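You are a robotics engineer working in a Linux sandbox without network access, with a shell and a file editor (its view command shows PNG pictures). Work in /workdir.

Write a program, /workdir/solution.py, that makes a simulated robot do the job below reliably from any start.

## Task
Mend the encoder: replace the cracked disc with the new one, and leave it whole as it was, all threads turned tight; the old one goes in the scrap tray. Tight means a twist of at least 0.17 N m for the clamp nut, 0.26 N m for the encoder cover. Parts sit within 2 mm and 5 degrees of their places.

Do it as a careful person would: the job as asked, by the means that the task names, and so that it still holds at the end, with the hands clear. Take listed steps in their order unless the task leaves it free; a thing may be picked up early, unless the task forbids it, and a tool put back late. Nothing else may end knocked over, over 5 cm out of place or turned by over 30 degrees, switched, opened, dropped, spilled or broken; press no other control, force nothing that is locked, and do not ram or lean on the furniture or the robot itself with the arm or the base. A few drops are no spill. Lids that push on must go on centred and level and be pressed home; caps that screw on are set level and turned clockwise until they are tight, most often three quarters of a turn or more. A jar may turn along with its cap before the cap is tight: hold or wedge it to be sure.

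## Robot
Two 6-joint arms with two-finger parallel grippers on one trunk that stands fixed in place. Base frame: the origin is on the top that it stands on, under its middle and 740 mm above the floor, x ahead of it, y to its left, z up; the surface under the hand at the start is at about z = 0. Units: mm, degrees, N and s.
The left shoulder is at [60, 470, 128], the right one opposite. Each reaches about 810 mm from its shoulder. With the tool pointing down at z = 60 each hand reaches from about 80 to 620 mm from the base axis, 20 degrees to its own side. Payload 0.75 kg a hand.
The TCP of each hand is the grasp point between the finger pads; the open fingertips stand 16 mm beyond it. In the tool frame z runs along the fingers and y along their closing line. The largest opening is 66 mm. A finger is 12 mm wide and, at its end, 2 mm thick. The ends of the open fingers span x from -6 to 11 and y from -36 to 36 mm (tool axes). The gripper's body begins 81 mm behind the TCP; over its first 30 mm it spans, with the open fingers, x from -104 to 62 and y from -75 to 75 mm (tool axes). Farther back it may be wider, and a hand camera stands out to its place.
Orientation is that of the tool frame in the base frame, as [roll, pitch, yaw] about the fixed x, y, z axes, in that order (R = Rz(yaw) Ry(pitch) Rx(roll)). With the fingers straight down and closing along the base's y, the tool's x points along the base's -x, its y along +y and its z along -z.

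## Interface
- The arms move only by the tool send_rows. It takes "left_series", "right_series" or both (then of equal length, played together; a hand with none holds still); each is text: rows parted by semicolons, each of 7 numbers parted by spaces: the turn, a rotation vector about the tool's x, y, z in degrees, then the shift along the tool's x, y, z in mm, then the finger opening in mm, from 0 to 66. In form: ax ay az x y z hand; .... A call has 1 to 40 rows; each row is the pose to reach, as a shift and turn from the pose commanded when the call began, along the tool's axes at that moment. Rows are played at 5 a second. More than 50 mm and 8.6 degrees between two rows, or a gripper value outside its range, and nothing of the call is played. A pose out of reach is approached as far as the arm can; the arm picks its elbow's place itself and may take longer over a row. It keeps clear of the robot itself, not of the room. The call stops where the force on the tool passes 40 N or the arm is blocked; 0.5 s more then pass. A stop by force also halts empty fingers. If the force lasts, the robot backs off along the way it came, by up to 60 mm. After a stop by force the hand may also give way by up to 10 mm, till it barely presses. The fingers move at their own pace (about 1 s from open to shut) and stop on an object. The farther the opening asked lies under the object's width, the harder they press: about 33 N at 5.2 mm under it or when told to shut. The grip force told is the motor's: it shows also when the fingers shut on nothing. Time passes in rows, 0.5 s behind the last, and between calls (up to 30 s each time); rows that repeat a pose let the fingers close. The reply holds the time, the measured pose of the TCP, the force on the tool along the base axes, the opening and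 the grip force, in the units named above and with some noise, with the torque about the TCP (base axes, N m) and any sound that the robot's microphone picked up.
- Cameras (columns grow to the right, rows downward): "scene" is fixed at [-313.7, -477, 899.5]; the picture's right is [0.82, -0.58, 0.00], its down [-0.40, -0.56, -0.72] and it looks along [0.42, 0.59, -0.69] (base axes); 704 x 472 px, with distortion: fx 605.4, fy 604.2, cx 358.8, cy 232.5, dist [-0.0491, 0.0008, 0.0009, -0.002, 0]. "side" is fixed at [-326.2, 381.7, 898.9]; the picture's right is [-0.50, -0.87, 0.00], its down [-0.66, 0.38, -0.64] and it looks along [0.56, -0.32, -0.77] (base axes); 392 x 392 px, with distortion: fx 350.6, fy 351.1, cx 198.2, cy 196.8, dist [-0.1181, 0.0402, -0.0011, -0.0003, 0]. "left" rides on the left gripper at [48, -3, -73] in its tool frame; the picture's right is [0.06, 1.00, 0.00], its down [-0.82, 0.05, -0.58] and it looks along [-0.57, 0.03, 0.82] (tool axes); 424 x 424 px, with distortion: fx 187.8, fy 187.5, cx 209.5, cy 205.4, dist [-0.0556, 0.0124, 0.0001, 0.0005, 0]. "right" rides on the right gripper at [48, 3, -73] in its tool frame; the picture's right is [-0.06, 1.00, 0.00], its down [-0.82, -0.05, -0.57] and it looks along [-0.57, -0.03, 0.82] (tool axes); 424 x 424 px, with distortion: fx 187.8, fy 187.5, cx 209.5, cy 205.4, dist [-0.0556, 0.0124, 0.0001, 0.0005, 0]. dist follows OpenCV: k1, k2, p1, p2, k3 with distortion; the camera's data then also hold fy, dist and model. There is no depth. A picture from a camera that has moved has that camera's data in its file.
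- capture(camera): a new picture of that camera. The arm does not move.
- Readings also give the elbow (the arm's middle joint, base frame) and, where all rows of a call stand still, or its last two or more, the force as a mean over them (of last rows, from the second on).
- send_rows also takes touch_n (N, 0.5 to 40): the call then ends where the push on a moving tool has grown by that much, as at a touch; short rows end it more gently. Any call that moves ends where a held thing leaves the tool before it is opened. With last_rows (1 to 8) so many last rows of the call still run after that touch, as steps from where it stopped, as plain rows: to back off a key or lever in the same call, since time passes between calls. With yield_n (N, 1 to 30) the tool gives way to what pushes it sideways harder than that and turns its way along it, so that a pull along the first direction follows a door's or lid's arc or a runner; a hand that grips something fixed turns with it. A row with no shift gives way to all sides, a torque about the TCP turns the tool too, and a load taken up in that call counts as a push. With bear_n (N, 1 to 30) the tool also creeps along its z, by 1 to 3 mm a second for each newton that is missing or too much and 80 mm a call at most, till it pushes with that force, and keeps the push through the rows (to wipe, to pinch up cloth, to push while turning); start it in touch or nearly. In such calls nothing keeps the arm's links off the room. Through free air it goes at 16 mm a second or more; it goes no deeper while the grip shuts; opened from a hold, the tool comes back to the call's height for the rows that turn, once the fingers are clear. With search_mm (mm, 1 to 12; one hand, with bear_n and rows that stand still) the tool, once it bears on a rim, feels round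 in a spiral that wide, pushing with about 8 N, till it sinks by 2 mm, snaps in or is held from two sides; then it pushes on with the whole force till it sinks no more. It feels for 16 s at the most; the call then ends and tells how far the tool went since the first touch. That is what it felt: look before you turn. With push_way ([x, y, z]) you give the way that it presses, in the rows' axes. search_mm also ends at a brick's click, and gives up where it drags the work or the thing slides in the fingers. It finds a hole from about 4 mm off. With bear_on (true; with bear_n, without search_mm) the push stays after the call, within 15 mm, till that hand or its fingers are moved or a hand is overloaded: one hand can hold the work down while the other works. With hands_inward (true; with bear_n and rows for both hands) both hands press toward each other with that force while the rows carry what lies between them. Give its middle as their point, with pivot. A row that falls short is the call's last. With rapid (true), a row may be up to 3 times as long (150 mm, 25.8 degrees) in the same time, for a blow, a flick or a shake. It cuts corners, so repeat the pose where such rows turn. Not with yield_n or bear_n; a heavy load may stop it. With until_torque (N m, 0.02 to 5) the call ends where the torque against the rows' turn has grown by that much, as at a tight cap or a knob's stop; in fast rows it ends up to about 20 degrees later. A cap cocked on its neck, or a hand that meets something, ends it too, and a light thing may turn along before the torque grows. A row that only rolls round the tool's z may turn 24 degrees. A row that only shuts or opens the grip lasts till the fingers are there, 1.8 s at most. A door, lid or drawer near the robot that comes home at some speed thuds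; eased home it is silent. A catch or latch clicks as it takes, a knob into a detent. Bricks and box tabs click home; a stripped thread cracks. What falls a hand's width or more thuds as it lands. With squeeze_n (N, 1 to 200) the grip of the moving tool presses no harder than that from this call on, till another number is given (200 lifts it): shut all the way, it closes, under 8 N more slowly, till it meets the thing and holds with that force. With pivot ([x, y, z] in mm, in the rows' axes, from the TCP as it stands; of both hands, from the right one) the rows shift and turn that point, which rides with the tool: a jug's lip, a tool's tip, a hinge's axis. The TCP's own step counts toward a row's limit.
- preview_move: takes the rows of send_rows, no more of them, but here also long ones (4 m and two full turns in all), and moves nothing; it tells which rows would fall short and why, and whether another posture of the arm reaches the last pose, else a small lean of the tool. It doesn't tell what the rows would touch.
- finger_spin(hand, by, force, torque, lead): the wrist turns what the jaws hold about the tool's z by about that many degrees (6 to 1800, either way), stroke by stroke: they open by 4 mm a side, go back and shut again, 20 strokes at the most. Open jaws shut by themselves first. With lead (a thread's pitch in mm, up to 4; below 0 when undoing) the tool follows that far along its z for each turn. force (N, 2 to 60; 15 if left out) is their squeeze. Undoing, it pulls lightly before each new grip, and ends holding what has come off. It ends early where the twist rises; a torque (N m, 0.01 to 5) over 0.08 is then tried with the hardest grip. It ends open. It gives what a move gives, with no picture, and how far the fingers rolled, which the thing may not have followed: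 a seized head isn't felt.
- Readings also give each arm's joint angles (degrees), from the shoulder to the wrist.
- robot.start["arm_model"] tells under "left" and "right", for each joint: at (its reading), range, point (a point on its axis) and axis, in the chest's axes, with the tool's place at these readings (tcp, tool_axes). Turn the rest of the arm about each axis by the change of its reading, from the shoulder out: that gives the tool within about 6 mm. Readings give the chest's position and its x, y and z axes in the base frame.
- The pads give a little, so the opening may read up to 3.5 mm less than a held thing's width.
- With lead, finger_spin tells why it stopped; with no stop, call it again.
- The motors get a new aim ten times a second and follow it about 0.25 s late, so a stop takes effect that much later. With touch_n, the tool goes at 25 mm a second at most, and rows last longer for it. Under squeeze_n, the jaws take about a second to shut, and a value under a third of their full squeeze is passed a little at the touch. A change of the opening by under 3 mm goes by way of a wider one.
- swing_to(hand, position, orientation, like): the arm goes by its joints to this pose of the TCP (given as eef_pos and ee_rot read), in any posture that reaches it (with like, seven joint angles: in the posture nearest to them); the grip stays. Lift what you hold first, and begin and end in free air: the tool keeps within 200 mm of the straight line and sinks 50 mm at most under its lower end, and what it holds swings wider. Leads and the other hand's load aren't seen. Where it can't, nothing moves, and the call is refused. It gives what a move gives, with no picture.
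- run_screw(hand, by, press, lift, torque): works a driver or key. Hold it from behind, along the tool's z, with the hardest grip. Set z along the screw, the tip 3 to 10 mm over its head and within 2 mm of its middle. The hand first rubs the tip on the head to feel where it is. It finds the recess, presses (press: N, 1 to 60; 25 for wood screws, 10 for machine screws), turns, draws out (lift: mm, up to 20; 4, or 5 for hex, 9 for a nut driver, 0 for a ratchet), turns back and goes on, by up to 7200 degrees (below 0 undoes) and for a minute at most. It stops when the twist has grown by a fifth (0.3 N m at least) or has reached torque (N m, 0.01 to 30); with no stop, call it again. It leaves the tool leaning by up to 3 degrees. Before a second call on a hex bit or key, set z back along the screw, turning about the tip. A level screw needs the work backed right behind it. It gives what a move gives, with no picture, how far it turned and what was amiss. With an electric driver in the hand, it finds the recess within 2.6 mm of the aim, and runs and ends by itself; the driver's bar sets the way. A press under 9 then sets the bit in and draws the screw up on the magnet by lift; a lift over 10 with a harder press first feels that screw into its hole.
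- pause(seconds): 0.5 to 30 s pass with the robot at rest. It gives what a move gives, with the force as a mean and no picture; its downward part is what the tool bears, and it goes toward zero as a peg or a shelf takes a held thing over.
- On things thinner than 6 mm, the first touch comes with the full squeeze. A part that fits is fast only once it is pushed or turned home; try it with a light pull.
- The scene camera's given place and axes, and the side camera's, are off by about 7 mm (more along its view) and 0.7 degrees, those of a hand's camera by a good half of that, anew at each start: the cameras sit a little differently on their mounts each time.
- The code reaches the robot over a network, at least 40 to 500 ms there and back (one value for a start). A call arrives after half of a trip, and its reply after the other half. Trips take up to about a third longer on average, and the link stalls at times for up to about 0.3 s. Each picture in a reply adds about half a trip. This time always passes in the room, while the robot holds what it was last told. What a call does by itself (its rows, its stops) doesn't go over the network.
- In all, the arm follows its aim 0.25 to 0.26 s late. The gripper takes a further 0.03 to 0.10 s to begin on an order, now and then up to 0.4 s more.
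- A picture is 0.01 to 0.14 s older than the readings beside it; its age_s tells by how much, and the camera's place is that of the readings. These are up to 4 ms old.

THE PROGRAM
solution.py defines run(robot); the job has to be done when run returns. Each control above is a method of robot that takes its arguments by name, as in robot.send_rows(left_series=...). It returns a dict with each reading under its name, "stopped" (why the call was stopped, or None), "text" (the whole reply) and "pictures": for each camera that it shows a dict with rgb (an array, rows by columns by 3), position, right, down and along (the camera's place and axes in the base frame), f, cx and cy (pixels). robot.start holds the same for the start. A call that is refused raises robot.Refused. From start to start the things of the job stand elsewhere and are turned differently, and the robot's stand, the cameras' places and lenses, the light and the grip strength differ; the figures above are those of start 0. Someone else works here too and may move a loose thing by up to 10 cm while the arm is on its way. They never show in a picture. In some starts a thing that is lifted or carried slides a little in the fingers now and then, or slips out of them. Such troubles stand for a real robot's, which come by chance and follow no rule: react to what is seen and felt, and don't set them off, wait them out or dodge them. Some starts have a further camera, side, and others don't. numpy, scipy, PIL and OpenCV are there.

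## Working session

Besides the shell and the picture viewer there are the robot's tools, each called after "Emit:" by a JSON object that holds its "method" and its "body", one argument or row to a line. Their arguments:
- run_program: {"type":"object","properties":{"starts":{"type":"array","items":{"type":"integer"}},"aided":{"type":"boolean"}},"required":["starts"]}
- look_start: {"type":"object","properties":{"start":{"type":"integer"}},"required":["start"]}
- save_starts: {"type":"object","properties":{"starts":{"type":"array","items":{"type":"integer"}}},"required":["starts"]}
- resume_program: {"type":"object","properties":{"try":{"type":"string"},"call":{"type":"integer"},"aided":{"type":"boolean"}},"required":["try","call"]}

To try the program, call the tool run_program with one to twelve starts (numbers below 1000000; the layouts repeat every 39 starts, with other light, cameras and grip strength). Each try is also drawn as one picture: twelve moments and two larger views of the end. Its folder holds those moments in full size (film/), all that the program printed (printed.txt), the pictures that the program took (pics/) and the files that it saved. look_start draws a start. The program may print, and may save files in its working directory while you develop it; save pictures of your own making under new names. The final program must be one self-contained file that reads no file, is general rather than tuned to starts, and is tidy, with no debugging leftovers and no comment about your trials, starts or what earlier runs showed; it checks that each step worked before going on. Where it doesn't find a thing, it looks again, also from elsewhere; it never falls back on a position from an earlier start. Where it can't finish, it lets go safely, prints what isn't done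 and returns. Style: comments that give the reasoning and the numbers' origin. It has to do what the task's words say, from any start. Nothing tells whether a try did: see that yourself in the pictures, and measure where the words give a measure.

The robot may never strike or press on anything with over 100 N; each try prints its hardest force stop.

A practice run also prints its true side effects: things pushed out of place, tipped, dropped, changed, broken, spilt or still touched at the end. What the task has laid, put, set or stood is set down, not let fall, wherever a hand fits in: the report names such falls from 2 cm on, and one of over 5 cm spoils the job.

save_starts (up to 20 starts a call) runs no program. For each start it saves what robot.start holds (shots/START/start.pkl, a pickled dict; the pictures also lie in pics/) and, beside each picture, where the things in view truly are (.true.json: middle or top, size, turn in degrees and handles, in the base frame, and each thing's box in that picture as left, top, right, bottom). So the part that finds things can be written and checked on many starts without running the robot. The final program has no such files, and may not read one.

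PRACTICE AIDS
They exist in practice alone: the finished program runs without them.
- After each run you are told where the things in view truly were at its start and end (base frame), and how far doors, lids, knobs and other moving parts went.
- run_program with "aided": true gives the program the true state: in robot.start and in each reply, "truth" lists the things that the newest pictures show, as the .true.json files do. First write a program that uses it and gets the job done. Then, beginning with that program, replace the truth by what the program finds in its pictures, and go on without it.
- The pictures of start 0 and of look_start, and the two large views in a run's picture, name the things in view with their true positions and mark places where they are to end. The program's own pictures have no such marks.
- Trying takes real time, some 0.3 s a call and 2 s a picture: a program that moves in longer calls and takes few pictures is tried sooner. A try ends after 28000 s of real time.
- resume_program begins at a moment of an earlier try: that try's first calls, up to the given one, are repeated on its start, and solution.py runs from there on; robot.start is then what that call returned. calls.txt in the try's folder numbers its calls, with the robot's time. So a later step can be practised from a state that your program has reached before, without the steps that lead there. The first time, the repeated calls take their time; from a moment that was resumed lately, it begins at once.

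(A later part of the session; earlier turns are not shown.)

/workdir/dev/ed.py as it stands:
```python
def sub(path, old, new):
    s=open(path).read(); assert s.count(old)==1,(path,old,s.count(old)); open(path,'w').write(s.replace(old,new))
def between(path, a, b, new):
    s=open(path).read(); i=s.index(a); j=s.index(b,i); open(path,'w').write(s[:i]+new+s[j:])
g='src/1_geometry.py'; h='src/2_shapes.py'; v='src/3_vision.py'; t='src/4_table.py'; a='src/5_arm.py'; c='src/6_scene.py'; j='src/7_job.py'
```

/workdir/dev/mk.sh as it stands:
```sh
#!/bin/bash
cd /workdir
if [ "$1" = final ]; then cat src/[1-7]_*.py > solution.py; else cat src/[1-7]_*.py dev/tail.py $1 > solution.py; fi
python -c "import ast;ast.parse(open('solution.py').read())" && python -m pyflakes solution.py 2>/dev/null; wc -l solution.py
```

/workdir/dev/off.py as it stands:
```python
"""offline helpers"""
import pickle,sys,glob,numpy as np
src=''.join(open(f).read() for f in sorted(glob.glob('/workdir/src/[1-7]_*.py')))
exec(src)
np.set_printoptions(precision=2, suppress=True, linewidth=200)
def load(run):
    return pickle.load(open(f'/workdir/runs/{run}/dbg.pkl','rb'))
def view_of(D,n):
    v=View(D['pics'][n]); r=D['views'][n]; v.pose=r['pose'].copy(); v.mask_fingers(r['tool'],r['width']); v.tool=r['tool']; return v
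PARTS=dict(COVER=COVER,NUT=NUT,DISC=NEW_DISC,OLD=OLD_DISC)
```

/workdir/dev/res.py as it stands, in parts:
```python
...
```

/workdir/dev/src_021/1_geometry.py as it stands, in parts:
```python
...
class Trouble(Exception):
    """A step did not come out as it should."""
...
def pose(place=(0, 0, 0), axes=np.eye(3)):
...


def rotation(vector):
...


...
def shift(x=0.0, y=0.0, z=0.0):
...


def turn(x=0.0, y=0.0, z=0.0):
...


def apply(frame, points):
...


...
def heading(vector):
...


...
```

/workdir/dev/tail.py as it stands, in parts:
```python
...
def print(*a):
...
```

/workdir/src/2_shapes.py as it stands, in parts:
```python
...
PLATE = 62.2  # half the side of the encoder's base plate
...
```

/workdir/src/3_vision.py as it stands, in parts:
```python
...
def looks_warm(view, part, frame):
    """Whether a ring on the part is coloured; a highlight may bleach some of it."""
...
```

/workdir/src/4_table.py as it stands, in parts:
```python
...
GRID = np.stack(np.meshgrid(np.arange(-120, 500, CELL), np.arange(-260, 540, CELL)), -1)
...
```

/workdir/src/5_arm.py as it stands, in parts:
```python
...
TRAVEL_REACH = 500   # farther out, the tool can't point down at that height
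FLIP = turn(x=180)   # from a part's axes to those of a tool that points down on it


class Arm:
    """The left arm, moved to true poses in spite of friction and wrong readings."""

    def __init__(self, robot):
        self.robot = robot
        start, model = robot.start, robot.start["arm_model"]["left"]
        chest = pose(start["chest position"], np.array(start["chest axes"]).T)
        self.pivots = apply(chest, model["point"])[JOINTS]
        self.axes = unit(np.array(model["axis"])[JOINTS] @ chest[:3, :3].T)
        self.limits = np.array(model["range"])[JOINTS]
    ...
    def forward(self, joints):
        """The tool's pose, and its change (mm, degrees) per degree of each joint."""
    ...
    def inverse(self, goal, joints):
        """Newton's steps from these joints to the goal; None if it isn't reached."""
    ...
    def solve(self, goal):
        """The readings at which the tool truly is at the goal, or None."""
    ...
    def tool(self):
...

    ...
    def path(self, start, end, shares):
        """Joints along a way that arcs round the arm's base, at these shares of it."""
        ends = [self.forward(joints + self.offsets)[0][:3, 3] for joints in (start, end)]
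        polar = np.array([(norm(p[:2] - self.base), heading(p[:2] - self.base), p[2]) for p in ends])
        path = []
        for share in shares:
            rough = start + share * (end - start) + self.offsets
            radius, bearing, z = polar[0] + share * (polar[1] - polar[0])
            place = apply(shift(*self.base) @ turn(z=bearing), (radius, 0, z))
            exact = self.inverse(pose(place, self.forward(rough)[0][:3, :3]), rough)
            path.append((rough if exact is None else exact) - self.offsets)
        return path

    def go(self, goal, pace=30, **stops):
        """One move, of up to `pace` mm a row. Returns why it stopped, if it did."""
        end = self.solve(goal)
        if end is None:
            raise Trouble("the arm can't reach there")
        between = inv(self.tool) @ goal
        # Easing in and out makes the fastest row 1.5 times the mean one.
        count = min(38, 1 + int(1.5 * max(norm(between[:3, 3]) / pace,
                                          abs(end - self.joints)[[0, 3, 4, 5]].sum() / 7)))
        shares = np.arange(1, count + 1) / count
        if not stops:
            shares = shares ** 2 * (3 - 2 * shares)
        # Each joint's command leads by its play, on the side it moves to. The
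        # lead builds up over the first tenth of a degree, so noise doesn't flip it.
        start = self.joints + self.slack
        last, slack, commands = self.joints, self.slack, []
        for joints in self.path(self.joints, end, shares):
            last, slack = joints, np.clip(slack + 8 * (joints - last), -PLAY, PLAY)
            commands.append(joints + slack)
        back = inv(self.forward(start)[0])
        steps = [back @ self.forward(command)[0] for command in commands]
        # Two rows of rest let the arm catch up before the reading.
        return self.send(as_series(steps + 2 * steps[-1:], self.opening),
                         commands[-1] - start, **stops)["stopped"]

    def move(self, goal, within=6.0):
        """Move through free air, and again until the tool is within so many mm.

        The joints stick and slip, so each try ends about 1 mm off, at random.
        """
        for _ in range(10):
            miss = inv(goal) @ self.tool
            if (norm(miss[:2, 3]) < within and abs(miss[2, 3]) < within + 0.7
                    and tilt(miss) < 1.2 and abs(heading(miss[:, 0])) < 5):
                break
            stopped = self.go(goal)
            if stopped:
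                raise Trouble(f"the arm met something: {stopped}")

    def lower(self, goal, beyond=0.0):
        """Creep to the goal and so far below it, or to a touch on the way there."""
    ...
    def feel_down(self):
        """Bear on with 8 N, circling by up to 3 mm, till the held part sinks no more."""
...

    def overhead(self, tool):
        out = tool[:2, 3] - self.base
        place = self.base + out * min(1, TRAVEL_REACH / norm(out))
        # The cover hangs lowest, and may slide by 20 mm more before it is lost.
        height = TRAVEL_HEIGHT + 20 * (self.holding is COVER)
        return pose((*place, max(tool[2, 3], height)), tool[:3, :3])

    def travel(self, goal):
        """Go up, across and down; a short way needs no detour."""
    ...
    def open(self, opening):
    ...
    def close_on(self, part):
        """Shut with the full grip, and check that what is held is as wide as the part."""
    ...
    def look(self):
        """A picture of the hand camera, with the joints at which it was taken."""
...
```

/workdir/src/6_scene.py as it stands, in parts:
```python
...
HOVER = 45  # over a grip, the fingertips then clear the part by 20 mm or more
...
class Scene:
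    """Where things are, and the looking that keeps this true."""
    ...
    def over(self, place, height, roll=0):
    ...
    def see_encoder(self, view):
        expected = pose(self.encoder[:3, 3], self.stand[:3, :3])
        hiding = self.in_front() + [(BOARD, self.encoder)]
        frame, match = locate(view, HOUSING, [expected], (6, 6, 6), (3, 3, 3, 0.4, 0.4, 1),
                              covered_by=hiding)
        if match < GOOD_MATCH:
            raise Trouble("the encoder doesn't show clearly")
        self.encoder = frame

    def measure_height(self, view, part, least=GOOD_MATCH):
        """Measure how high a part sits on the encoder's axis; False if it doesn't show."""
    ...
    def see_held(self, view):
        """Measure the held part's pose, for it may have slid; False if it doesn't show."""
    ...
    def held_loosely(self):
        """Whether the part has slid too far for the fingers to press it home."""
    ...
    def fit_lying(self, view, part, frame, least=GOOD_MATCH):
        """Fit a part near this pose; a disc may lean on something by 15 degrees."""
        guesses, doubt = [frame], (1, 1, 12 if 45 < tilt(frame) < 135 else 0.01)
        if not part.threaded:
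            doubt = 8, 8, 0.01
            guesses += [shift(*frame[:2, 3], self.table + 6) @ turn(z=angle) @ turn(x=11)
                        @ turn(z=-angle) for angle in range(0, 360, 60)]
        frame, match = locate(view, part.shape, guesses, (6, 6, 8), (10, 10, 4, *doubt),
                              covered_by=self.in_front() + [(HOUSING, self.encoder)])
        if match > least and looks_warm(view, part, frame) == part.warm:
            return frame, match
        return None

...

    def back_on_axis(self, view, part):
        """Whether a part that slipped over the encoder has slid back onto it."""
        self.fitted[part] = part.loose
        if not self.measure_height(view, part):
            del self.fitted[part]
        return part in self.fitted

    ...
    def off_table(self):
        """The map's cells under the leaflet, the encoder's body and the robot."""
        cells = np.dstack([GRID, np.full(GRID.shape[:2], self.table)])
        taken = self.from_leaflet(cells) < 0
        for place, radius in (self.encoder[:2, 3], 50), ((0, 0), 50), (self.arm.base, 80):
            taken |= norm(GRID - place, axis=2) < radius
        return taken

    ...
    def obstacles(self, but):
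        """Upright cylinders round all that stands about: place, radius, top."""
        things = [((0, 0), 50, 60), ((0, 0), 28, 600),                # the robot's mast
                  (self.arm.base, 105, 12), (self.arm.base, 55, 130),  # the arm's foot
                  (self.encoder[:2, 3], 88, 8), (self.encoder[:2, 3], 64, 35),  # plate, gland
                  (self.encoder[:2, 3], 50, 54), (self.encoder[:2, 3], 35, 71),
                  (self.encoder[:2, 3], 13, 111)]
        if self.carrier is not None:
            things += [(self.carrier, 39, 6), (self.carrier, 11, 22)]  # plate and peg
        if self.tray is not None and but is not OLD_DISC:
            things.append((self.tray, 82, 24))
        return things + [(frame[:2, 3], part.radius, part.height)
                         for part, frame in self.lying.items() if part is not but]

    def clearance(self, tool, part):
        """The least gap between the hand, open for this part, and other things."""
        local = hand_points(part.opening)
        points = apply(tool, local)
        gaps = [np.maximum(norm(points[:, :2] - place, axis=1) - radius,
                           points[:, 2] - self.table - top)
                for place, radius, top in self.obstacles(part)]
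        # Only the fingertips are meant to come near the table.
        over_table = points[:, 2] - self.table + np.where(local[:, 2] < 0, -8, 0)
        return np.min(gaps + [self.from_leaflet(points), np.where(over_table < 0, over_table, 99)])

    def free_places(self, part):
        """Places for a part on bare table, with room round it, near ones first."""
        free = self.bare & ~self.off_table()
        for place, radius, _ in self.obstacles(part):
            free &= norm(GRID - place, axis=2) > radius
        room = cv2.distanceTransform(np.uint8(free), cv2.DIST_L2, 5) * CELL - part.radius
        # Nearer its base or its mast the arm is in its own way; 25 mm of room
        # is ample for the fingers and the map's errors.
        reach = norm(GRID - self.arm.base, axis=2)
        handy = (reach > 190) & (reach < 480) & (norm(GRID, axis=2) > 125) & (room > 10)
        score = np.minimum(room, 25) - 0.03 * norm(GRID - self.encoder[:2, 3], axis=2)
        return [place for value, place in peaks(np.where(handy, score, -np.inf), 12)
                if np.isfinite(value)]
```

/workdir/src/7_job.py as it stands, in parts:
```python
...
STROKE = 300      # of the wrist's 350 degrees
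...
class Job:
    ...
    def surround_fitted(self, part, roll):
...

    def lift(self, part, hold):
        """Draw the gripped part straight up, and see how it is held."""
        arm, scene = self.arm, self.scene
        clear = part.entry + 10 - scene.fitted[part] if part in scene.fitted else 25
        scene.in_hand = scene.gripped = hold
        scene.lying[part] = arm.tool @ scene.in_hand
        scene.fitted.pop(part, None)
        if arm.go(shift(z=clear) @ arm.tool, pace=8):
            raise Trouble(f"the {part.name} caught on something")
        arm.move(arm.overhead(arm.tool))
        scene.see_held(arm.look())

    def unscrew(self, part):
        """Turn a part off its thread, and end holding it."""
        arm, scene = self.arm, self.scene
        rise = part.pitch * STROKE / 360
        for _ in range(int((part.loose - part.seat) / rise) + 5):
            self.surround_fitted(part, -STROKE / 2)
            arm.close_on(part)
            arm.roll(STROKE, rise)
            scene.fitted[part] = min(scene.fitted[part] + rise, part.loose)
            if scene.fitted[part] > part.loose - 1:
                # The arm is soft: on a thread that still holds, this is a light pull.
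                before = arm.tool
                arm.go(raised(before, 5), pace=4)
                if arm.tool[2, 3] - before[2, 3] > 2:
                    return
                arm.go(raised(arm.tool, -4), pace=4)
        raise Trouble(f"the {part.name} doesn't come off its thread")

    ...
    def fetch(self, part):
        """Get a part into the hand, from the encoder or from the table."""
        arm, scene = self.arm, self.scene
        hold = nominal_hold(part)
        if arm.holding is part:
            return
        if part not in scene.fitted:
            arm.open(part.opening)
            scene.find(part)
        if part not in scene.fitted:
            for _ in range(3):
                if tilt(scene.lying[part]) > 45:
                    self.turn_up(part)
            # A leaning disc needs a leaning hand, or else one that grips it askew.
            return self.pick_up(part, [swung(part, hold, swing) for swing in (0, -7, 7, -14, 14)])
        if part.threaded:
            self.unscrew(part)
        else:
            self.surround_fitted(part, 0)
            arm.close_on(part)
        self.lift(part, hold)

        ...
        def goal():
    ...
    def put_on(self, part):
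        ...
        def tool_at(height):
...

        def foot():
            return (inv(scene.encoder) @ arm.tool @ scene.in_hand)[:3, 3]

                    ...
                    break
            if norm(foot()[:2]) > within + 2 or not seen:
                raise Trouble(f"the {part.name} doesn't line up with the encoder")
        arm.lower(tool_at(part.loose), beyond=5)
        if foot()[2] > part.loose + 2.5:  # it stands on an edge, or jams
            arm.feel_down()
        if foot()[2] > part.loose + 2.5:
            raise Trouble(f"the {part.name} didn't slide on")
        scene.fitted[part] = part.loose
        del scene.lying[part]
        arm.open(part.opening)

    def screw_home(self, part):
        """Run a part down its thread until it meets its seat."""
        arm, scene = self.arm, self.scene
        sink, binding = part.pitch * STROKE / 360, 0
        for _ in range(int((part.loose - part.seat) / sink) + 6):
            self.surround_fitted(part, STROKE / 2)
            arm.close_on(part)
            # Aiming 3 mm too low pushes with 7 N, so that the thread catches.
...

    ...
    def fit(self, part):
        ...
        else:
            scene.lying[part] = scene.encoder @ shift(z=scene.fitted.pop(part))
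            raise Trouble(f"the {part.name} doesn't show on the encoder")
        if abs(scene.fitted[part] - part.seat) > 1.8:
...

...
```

```bash
cd /workdir && cp -r src dev/src_026 && python - <<'E'
exec(open('dev/ed.py').read())
# mast
sub(a,'''FLIP = turn(x=180) ''','''MAST_ROOM = 155      # the hand swings 110 mm wide; the mast, at the origin, takes 28
FLIP = turn(x=180) ''')
sub(a,'''class Arm:
''','''def off_mast(place, room=MAST_ROOM):
    """A place on the table's plane, pushed out from the mast if it lies too near."""
    return place * max(1, room / norm(place))


class Arm:
''')
between(a,'''        """Joints along a way that arcs''','''    def go(self''','''        """Joints at these shares of a way that arcs round the arm's base, clear of the mast."""
        ends = [self.forward(joints + self.offsets)[0][:3, 3] for joints in (start, end)]
        polar = np.array([(norm(p[:2] - self.base), heading(p[:2] - self.base), p[2],
                           min(norm(p[:2]), MAST_ROOM)) for p in ends])
        path = []
        for share in shares:
            rough = start + share * (end - start) + self.offsets
            radius, bearing, z, room = polar[0] + share * (polar[1] - polar[0])
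            place = off_mast(self.base + radius * rotation((0, 0, bearing))[:2, 0], room)
            exact = self.inverse(pose((*place, z), self.forward(rough)[0][:3, :3]), rough)
            path.append((rough if exact is None else exact) - self.offsets)
        return path

''')
sub(a,'''            if stopped:
                raise Trouble(f"the arm met something: {stopped}")
''','''            if stopped or norm(goal[:3, 3] - self.tool[:3, 3]) > 25:
                raise Trouble(f"the arm was held up: {stopped or 'it is in its own way'}")
''')
between(a,'''    def overhead(self, tool):''','''        # The cover hangs lowest''','''    def overhead(self, tool):
        """The nearest pose at the height for travel where the wrist can roll freely."""
        place = tool[:2, 3]
        for _ in range(3):
            out = off_mast(place) - self.base
            place = self.base + out * min(1, TRAVEL_REACH / norm(out))
''')
sub(c,'''        score = np.minimum(room, 25) - 0.03 * norm(GRID - self.encoder[:2, 3], axis=2)
''','''        score = (np.minimum(room, 25) + 0.1 * np.minimum(norm(GRID, axis=2), 190)
                 - 0.03 * norm(GRID - self.encoder[:2, 3], axis=2))
''')
# bias
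sub(c,'''        self.encoder = frame

''','''        # Parts that sit on the axis show 0.5 mm beyond it, as seen from the camera.
        self.encoder = shift(*-0.5 * self.arm.tool[:3, 0]) @ frame

''')
sub(c,'''    def back_on_axis(self''','''    def lose(self, part):
        """Give a part up for missing from the encoder; the search for it begins there."""
        self.lying[part] = self.encoder @ shift(z=self.fitted.pop(part))

    def back_on_axis(self''')
sub(j,'''            scene.lying[part] = scene.encoder @ shift(z=scene.fitted.pop(part))
''','''            scene.lose(part)
''')
sub(j,'''    def lift(self, part, hold):''','''    def grip_fitted(self, part):
        try:
            self.arm.close_on(part)
        except Trouble:
            self.scene.lose(part)
            raise

    def lift(self, part, hold):''')
s=open(j).read()
s=s.replace('''            self.surround_fitted(part, -STROKE / 2)
            arm.close_on(part)''','''            self.surround_fitted(part, -STROKE / 2)
            self.grip_fitted(part)''').replace('''            self.surround_fitted(part, 0)
            arm.close_on(part)''','''            self.surround_fitted(part, 0)
            self.grip_fitted(part)''').replace('''            self.surround_fitted(part, STROKE / 2)
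            arm.close_on(part)''','''            self.surround_fitted(part, STROKE / 2)
            self.grip_fitted(part)''').replace('''[1:])
        arm.close_on(part)''','''[1:])
        self.grip_fitted(part)''')
open(j,'w').write(s)
between(j,'''        def foot():
            return (inv(scene.encoder)''','''        scene.fitted[part] = part.loose
        del scene''','''        def see_foot():
            """Where the part's foot is on the encoder, with both seen in one picture."""
            view = arm.look()
            scene.see_encoder(view)
            seen = scene.see_held(view)
            return (inv(scene.encoder) @ arm.tool @ scene.in_hand)[:3, 3], seen

        def slid_on():
            # On the shaft's tip the nut stands 4 mm too high, and would fall off.
            foot, _ = see_foot()
            return foot[2] < part.loose + 2.2 and norm(foot[:2]) < 2

        if scene.held_loosely():
            raise Trouble(f"the {part.name} has slid in the fingers")
        arm.travel(tool_at(part.entry + HOVER))
        for gap, within in (HOVER, 4), (15, 2), (5, 0.8):
            for _ in range(4):
                arm.move(tool_at(part.entry + gap), within)
                foot, seen = see_foot()
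                if scene.held_loosely():
                    raise Trouble(f"the {part.name} has slid in the fingers")
                if seen and norm(foot[:2]) < within + 0.3:
                    break
            if norm(foot[:2]) > within + 2 or not seen:
                raise Trouble(f"the {part.name} doesn't line up with the encoder")
        arm.lower(tool_at(part.loose), beyond=5)
        if not slid_on():  # it stands on an edge, or jams
            arm.feel_down()
            if not slid_on():
                raise Trouble(f"the {part.name} didn't slide on")
''')
E
grep -c grip_fitted src/7_job.py; dev/mk.sh
cat > /tmp/reach.py <<'E'
exec(open('dev/off.py').read())
import json
class R: pass
r=R(); r.start=pickle.load(open('shots/17/start.pkl','rb')); arm=Arm(r); sc=Scene(arm)
for z in 170,190,215:
    print(z,[rad for rad in range(480,580,5) if arm.solve(sc.over(arm.base+rad*np.array([.2,-.98]),z)) is not None][-1])
for p in (115,-90),(113,-75),(-70,110),(165,-90),(215,-90):
    print(p,arm.overhead(sc.over(np.array(p,float),0))[:3,3])
for n in range(39):
    f=sorted(glob.glob(f'shots/{n}/pics/*scene.true.json'))[0]; t=json.load(open(f)); t=t['things'] if isinstance(t,dict) else t
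    d={x['name']:x for x in t}
    print(n,*[(k[:7],d[k]['centre']) for k in ('encoder cover','new disc') if k in d and 'centre' in d[k]],end=' | ' if n%2==0 else '\n')
E
python /tmp/reach.py
```

```text
5
1691 solution.py
170 555
190 545
215 530
(115, -90) [152.99 -21.38 170.  ]
(113, -75) [153.12 -21.35 170.  ]
(-70, 110) [-83.22 130.77 170.  ]
(165, -90) [153.52 -21.28 170.  ]
(215, -90) [193.4  -11.98 170.  ]
0 ('encoder', [175.0, 140.0, 82.0]) ('new dis', [169.0, 338.0, 8.0]) | 1 ('encoder', [175.0, 140.0, 82.0]) ('new dis', [222.0, 56.0, 13.0])
2 ('encoder', [175.0, 140.0, 82.0]) ('new dis', [273.0, 198.0, 8.0]) | 3 ('encoder', [175.0, 140.0, 82.0]) ('new dis', [271.0, 126.0, 8.0])
4 ('encoder', [175.0, 140.0, 82.0]) ('new dis', [189.0, 416.0, 8.0]) | 5 ('encoder', [175.0, 140.0, 82.0]) ('new dis', [115.0, 226.0, 15.0])
6 ('encoder', [175.0, 140.0, 82.0]) ('new dis', [190.0, 371.0, 17.0]) | 7 ('encoder', [175.0, 190.0, 82.0]) ('new dis', [232.0, 418.0, 8.0])
8 ('encoder', [125.0, 140.0, 82.0]) ('new dis', [59.0, 242.0, 8.0]) | 9 ('encoder', [175.0, 140.0, 82.0]) ('new dis', [-6.0, 344.0, 8.0])
10 ('encoder', [175.0, 140.0, 82.0]) ('new dis', [40.0, 339.0, 14.0]) | 11 ('encoder', [175.0, 140.0, 82.0]) ('new dis', [195.0, 267.0, 13.0])
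12 ('encoder', [175.0, 140.0, 82.0]) ('new dis', [209.0, 324.0, 17.0]) | 13 ('encoder', [175.0, 140.0, 82.0]) ('new dis', [173.0, 290.0, 12.0])
14 ('encoder', [175.0, 140.0, 82.0]) ('new dis', [208.0, 423.0, 12.0]) | 15 ('encoder', [175.0, 140.0, 82.0]) ('new dis', [226.0, 253.0, 8.0])
16 ('encoder', [175.0, 140.0, 82.0]) ('new dis', [136.0, 240.0, 8.0]) | 17 ('encoder', [75.0, 140.0, 82.0]) ('new dis', [52.0, 277.0, 8.0])
18 ('encoder', [175.0, 140.0, 82.0]) ('new dis', [57.0, 274.0, 8.0]) | 19 ('encoder', [175.0, 190.0, 82.0]) ('new dis', [137.0, 314.0, 12.0])
20 ('encoder', [175.0, 140.0, 82.0]) ('new dis', [149.0, 53.0, 12.0]) | 21 ('encoder', [175.0, 140.0, 82.0]) ('new dis', [239.0, 373.0, 8.0])
22 ('encoder', [175.0, 140.0, 82.0]) ('new dis', [4.0, 218.0, 12.0]) | 23 ('encoder', [175.0, 140.0, 82.0]) ('new dis', [217.0, 354.0, 8.0])
24 ('encoder', [175.0, 140.0, 82.0]) ('new dis', [54.0, 242.0, 8.0]) | 25 ('encoder', [175.0, 140.0, 82.0]) ('new dis', [211.0, 259.0, 8.0])
26 ('encoder', [175.0, 140.0, 82.0]) ('new dis', [71.0, 300.0, 8.0]) | 27 ('encoder', [125.0, 140.0, 82.0]) ('new dis', [178.0, 253.0, 8.0])
28 ('encoder', [175.0, 140.0, 82.0]) ('new dis', [145.0, 46.0, 8.0]) | 29 ('encoder', [175.0, 140.0, 82.0]) ('new dis', [11.0, 138.0, 8.0])
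30 ('encoder', [175.0, 140.0, 82.0]) ('new dis', [133.0, 244.0, 8.0]) | 31 ('encoder', [175.0, 140.0, 82.0]) ('new dis', [217.0, 50.0, 12.0])
32 ('encoder', [125.0, 140.0, 82.0]) ('new dis', [117.0, 305.0, 8.0]) | 33 ('encoder', [175.0, 140.0, 82.0]) ('new dis', [157.0, 57.0, 13.0])
34 ('encoder', [125.0, 140.0, 82.0]) ('new dis', [181.0, 391.0, 8.0]) | 35 ('encoder', [175.0, 140.0, 82.0]) ('new dis', [260.0, 88.0, 13.0])
36 ('encoder', [175.0, 140.0, 82.0]) ('new dis', [70.0, 215.0, 8.0]) | 37 ('encoder', [175.0, 140.0, 82.0]) ('new dis', [231.0, 348.0, 8.0])
38 ('encoder', [175.0, 140.0, 82.0]) ('new dis', [206.0, 369.0, 13.0]) | 
```

```bash
cd /workdir && python dev/res.py 026_start11 225 'print(job.attempt(job.fit, NUT))'
```

```text
1697 solution.py
```

Emit:
{"method": "resume_program", "body": {
  "try": "runs/026_start11",
  "call": 225,
  "aided": true
}}

```text
start 11: the program ran to its end; ended at 462 s after 56 calls; force stops 0; side effects: none; picture: runs/027_start11/film.png
truly, at the start (base frame, mm): new disc middle [195.0, 267.0, 13.0], turned -113.0 degrees; encoder cover middle [175.0, 140.0, 82.0], turned -90.0 degrees; encoder scrap top [215.0, -90.0, 4.0], turned -90.0 degrees; leaflet middle [400.0, 257.0, 133.0], turned -82.0 degrees; card tray left back ear middle [234.0, -558.0, 2.0], turned to 0.0 degrees (shut 90.0, open 0.0); card tray left inner wall middle [145.0, -488.0, 2.0], turned to 0.0 degrees (shut 90.0, open 0.0); leaflet middle [474.0, -680.0, 133.0], turned -90.0 degrees; card tray left wall top middle [145.0, -520.0, 2.0], turned to 0.0 degrees (shut 90.0, open 0.0); disc carrier middle [149.0, 304.0, 11.0], turned -94.0 degrees; card tray left outer wall middle [145.0, -552.0, 2.0], turned to 0.0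 degrees (shut 90.0, open 0.0); card tray back wall middle [236.0, -680.0, 2.0], turned to 0.0 degrees (shut 90.0, open 0.0); card tray middle [145.0, -680.0, 2.0], turned -90.0 degrees; blue impeller middle [50.0, -320.0, 23.0], turned -79.0 degrees; red impeller middle [320.0, -770.0, 23.0], turned -90.0 degrees
truly, at the end (base frame, mm): new disc middle [175.0, 140.0, 76.0], turned -148.0 degrees; clamp nut middle [191.0, 67.0, 13.0], turned 114.0 degrees; encoder cover middle [27.0, 168.0, 28.0], turned -153.0 degrees; cracked disc middle [212.0, -80.0, 12.0], turned -90.0 degrees; encoder scrap top [213.0, -99.0, 4.0], turned -86.0 degrees; scrap tray middle [213.0, -99.0, 12.0], turned -86.0 degrees; leaflet middle [400.0, 257.0, 133.0], turned -82.0 degrees; disc carrier middle [149.0, 304.0, 11.0], turned -94.0 degrees; card tray left back ear middle [234.0, -558.0, 2.0], turned to 0.0 degrees (shut 90.0, open 0.0); card tray left inner wall middle [145.0, -488.0, 2.0], turned to 0.0 degrees (shut 90.0, open 0.0); leaflet middle [474.0, -680.0, 133.0], turned -90.0 degrees; card tray left wall top middle [145.0, -520.0, 2.0], turned to 0.0 degrees (shut 90.0, open 0.0); card tray left outer wall middle [145.0, -552.0, 2.0], turned to 0.0 degrees (shut 90.0, open 0.0); card tray back wall middle [236.0, -680.0, 2.0], turned to 0.0 degrees (shut 90.0, open 0.0); card tray middle [145.0, -680.0, 2.0], turned -90.0 degrees; blue impeller middle [50.0, -320.0, 23.0], turned -79.0 degrees
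truly, parts that move: card tray left back ear turns from 90 (shut) to 0 (open) degrees: 0 at the start, 0 to 0 on the way, 0 at the end; card tray left inner wall turns from 90 (shut) to 0 (open) degrees: 0 at the start, 0 to 0 on the way, 0 at the end; card tray left wall top turns from 90 (shut) to 0 (open) degrees: 0 at the start, 0 to 0 on the way, 0 at the end; card tray left outer wall turns from 90 (shut) to 0 (open) degrees: 0 at the start, 0 to 0 on the way, 0 at the end; card tray back wall turns from 90 (shut) to 0 (open) degrees: 0 at the start, 0 to 0 on the way, 0 at the end
Mishap: the fingers missed the clamp nut.
Mishap: the hand can't get at the clamp nut.
Mishap: the hand can't get at the clamp nut.
Mishap: the hand can't get at the clamp nut.
Mishap: the hand can't get at the clamp nut.
Mishap: the hand can't get at the clamp nut.
Mishap: the hand can't get at the clamp nut.
Mishap: the hand can't get at the clamp nut.
False
calls 56 pics 18 time 462.3 cpu 14
```

```bash
cd /workdir && grep "spot\|===\|>>>" runs/027_start11/log.txt | cut -c1-220 | head -24; python dev/show.py 027_start11 3 4 5 6
```

```text
=== screw_home clamp nut (call 0)
>>> Mishap: the fingers missed the clamp nut.
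=== back_off (call 5)
=== fetch clamp nut (call 8)
   spot p2 clamp nut None [(0.48, 90, array([199.,  65.])), (0.45, 89, array([181.,  58.])), (0.44, 90, array([180.,  68.])), (0.43, 89, array([189.,  49.]))]
   spot p3 clamp nut None [(0.49, 0, array([163., -54.])), (0.45, 89, array([164., -79.])), (0.36, 89, array([169., -41.])), (0.33, 89, array([151., -53.]))]
   spot p4 clamp nut None [(0.31, 89, array([  6., 169.])), (0.3, 179, array([ 41., 131.])), (0.29, 90, array([ 49., 123.])), (0.29, 90, array([-12., 179.]))]
   spot p5 clamp nut None [(0.3, 90, array([  7., 163.])), (0.28, 90, array([244., 129.])), (0.27, 89, array([ 47., 158.])), (0.26, 0, array([  2., 159.]))]
   spot p6 clamp nut ('0.56', array([200.95,  63.3 ,  10.04]), array([-0.96, -0.27,  0.  ])) [(0.56, 89, array([201.,  63.])), (0.5, 89, array([191.,  50.])), (0.47, 90, array([185.,  51.])), (0.46, 90, array([184.,  68.
   spot p7 clamp nut ('0.57', array([228.7 , 150.41,  10.27]), array([ 0.03, -1.  , -0.  ])) [(0.57, 90, array([229., 150.])), (0.47, 90, array([199.,  64.])), (0.41, 89, array([240., 138.])), (0.39, 89, array([199.,  64
=== turn_up clamp nut (call 22)
=== pick_up clamp nut  (call 22)
>>> Mishap: the hand can't get at the clamp nut.
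=== back_off (call 22)
=== fetch clamp nut (call 23)
   spot p8 clamp nut ('0.59', array([187.08,  69.19,  -2.09]), array([0., 0., 1.])) [(0.59, 0, array([187.,  69.])), (0.57, 89, array([188.,  77.])), (0.54, 90, array([194.,  51.])), (0.52, 90, array([190.,  50.]))]
=== pick_up clamp nut  (call 26)
>>> Mishap: the hand can't get at the clamp nut.
=== back_off (call 26)
=== fetch clamp nut (call 27)
   spot p9 clamp nut ('0.54', array([230.6 , 149.98,  10.89]), array([-0.02, -1.  ,  0.  ])) [(0.54, 89, array([231., 150.])), (0.43, 89, array([241., 137.])), (0.39, 90, array([230., 123.])), (0.34, 179, array([ 262., -
=== turn_up clamp nut (call 30)
=== pick_up clamp nut  (call 30)
>>> Mishap: the hand can't get at the clamp nut.
```

View /tmp/m.png

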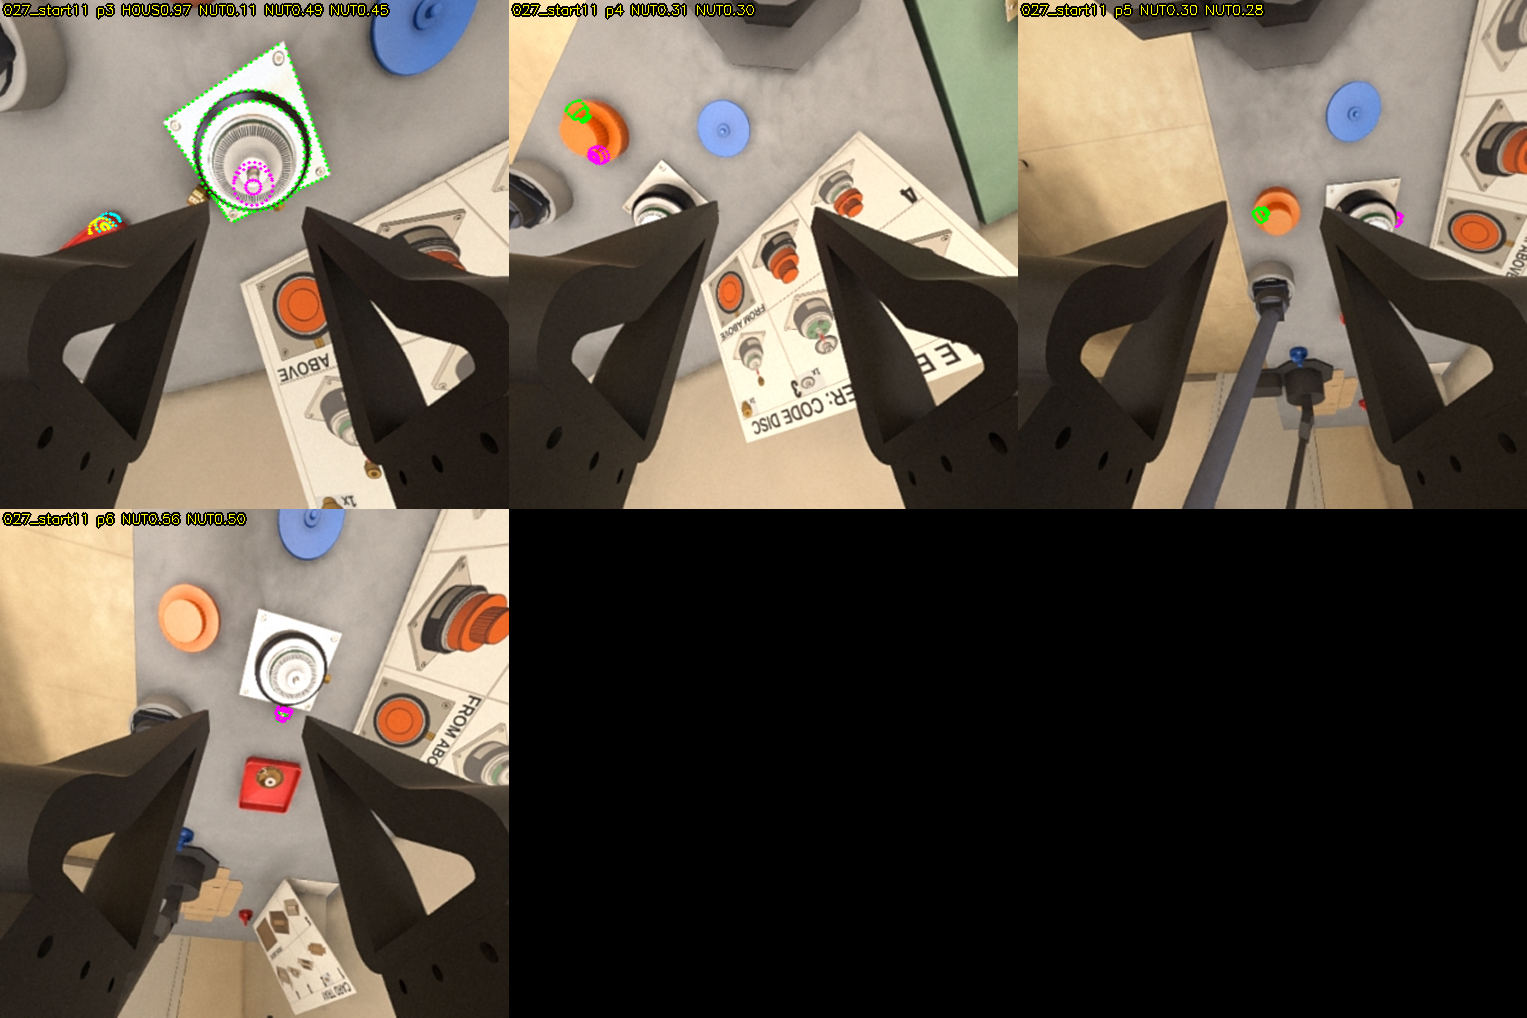

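```bash
cd /workdir && cat dev/show.py | head -60; python - <<'E'
import pickle,cv2,numpy as np
D=pickle.load(open('runs/027_start11/dbg.pkl','rb'))
ims=[cv2.resize(np.asarray(D['pics'][n]['rgb'])[20:260,90:330],None,fx=2.2,fy=2.2,interpolation=cv2.INTER_CUBIC) for n in (7,8,9)]
cv2.imwrite('/tmp/m.png',np.hstack(ims)[...,::-1])
E
```

```text
"""show.py RUN [-z zoom] [-b box] pics... : overlays of the fits"""
import sys,pickle,numpy as np,cv2,argparse
ap=argparse.ArgumentParser(); ap.add_argument('items',nargs='+'); ap.add_argument('-z',type=float,default=1.2); ap.add_argument('-b',type=int,default=0); ap.add_argument('-c',type=int,default=3); ap.add_argument('-n',action='store_true'); ap.add_argument('-f',default='')
a=ap.parse_args(); ims=[]
for it in a.items:
    if '_' in it: run=it; D=pickle.load(open(f'/workdir/runs/{run}/dbg.pkl','rb')); continue
    n=int(it); rgb=np.asarray(D['pics'][n]['rgb']).astype(np.uint8); im=cv2.resize(rgb,None,fx=a.z,fy=a.z,interpolation=cv2.INTER_CUBIC)
    fits=[f for f in D['fits'] if f['pic']==n and a.f in f['name']]; lab=f'{run} p{n}'
    for k,f in enumerate(fits):
        col=[(0,255,0),(255,0,255),(0,255,255),(255,255,0)][k%4]; lab+=f" {f['name']}{f['match']:.2f}"
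        if not a.n:
            for p in f['px']: cv2.circle(im,tuple(np.round(((p+.5)*a.z-.5)*4).astype(int).tolist()),4,col,-1,cv2.LINE_AA,2)
    if a.b:
        c=fits[-1]['px'].mean(0) if fits and len(fits[-1]['px']) else np.array([212,212]); c=np.clip(c,a.b/2,424-a.b/2); x,y=((c-a.b/2)*a.z).astype(int); im=im[y:y+int(a.b*a.z),x:x+int(a.b*a.z)].copy()
    cv2.putText(im,lab[:70],(3,14),0,0.45,(0,0,0),3); cv2.putText(im,lab[:70],(3,14),0,0.45,(255,255,0),1); ims.append(im)
h=max(i.shape[0] for i in ims); w=max(i.shape[1] for i in ims); c=min(a.c,len(ims))
W=np.zeros((h*((len(ims)+c-1)//c),w*c,3),np.uint8)
for k,i in enumerate(ims): W[k//c*h:k//c*h+i.shape[0],k%c*w:k%c*w+i.shape[1]]=i
cv2.imwrite('/tmp/m.png',W[...,::-1])
```

View /tmp/m.png

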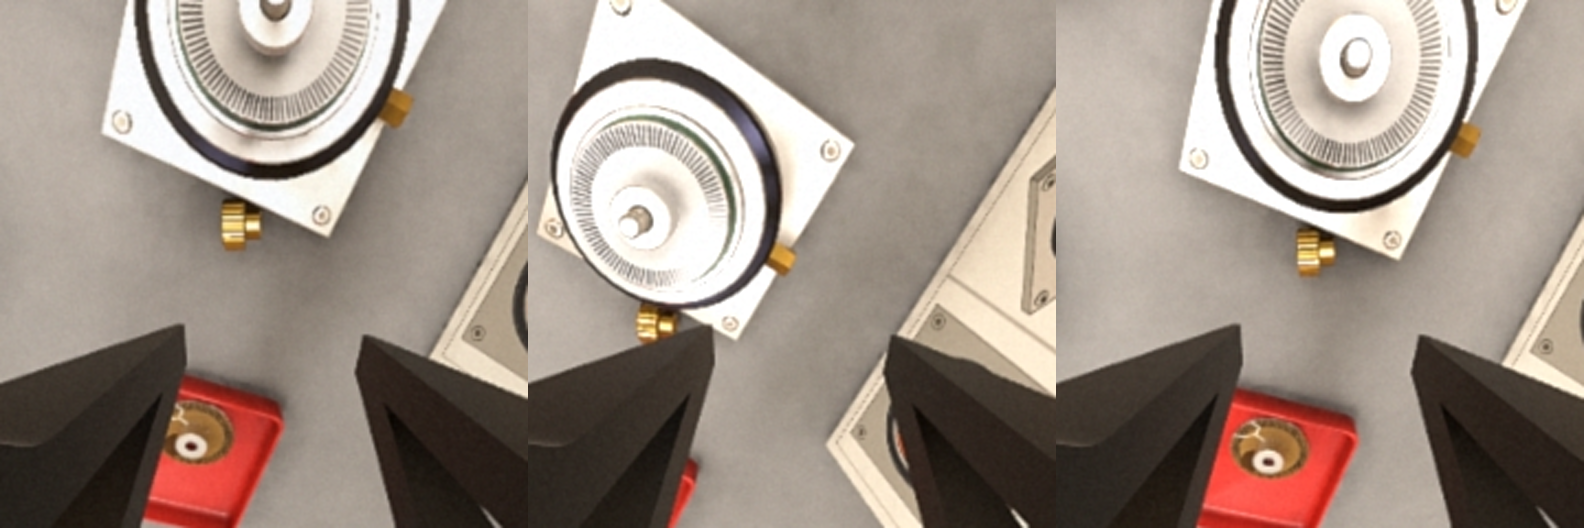

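```bash
cd /workdir && python - <<'E'
exec(open('dev/ed.py').read())
sub(c,'''        """The map's cells under the leaflet, the encoder's body and the robot."""''','''        """The map's cells under the leaflet, the robot, and the encoder with its brass gland."""''')
sub(c,'''(self.encoder[:2, 3], 50), ((0, 0), 50), (self.arm.base, 80):''','''(self.encoder[:2, 3], 64), ((0, 0), 50), (self.arm.base, 80):''')
sub(c,'''        if match > least and looks_warm(view, part, frame) == part.warm:
''','''        beside = norm(apply(frame, (0, 0, part.waist))[:2] - self.encoder[:2, 3]) > 64
        if match > least and beside and looks_warm(view, part, frame) == part.warm:
''')
sub(c,'''                  (self.encoder[:2, 3], 88, 8), (self.encoder[:2, 3], 64, 35),  # plate, gland
                  (self.encoder[:2, 3], 50, 54), (self.encoder[:2, 3], 35, 71),
                  (self.encoder[:2, 3], 13, 111)]
''','''                  (self.encoder[:2, 3], 64, 35), (self.encoder[:2, 3], 50, 54),  # gland, body
                  (self.encoder[:2, 3], 35, 71), (self.encoder[:2, 3], 13, 111)]  # disc, nut
''')
sub(c,'''        # Only the fingertips are meant''','''        gaps.append((abs(apply(inv(self.encoder), points)) - (PLATE, PLATE, 6)).max(1))
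        # Only the fingertips are meant''')
sub(c,'''        for place, radius, _ in self.obstacles(part):
''','''        for place, radius, _ in self.obstacles(part) + [(self.encoder[:2, 3], 88, 6)]:  # the plate
''')
E
dev/mk.sh
```

```text
1692 solution.py
```

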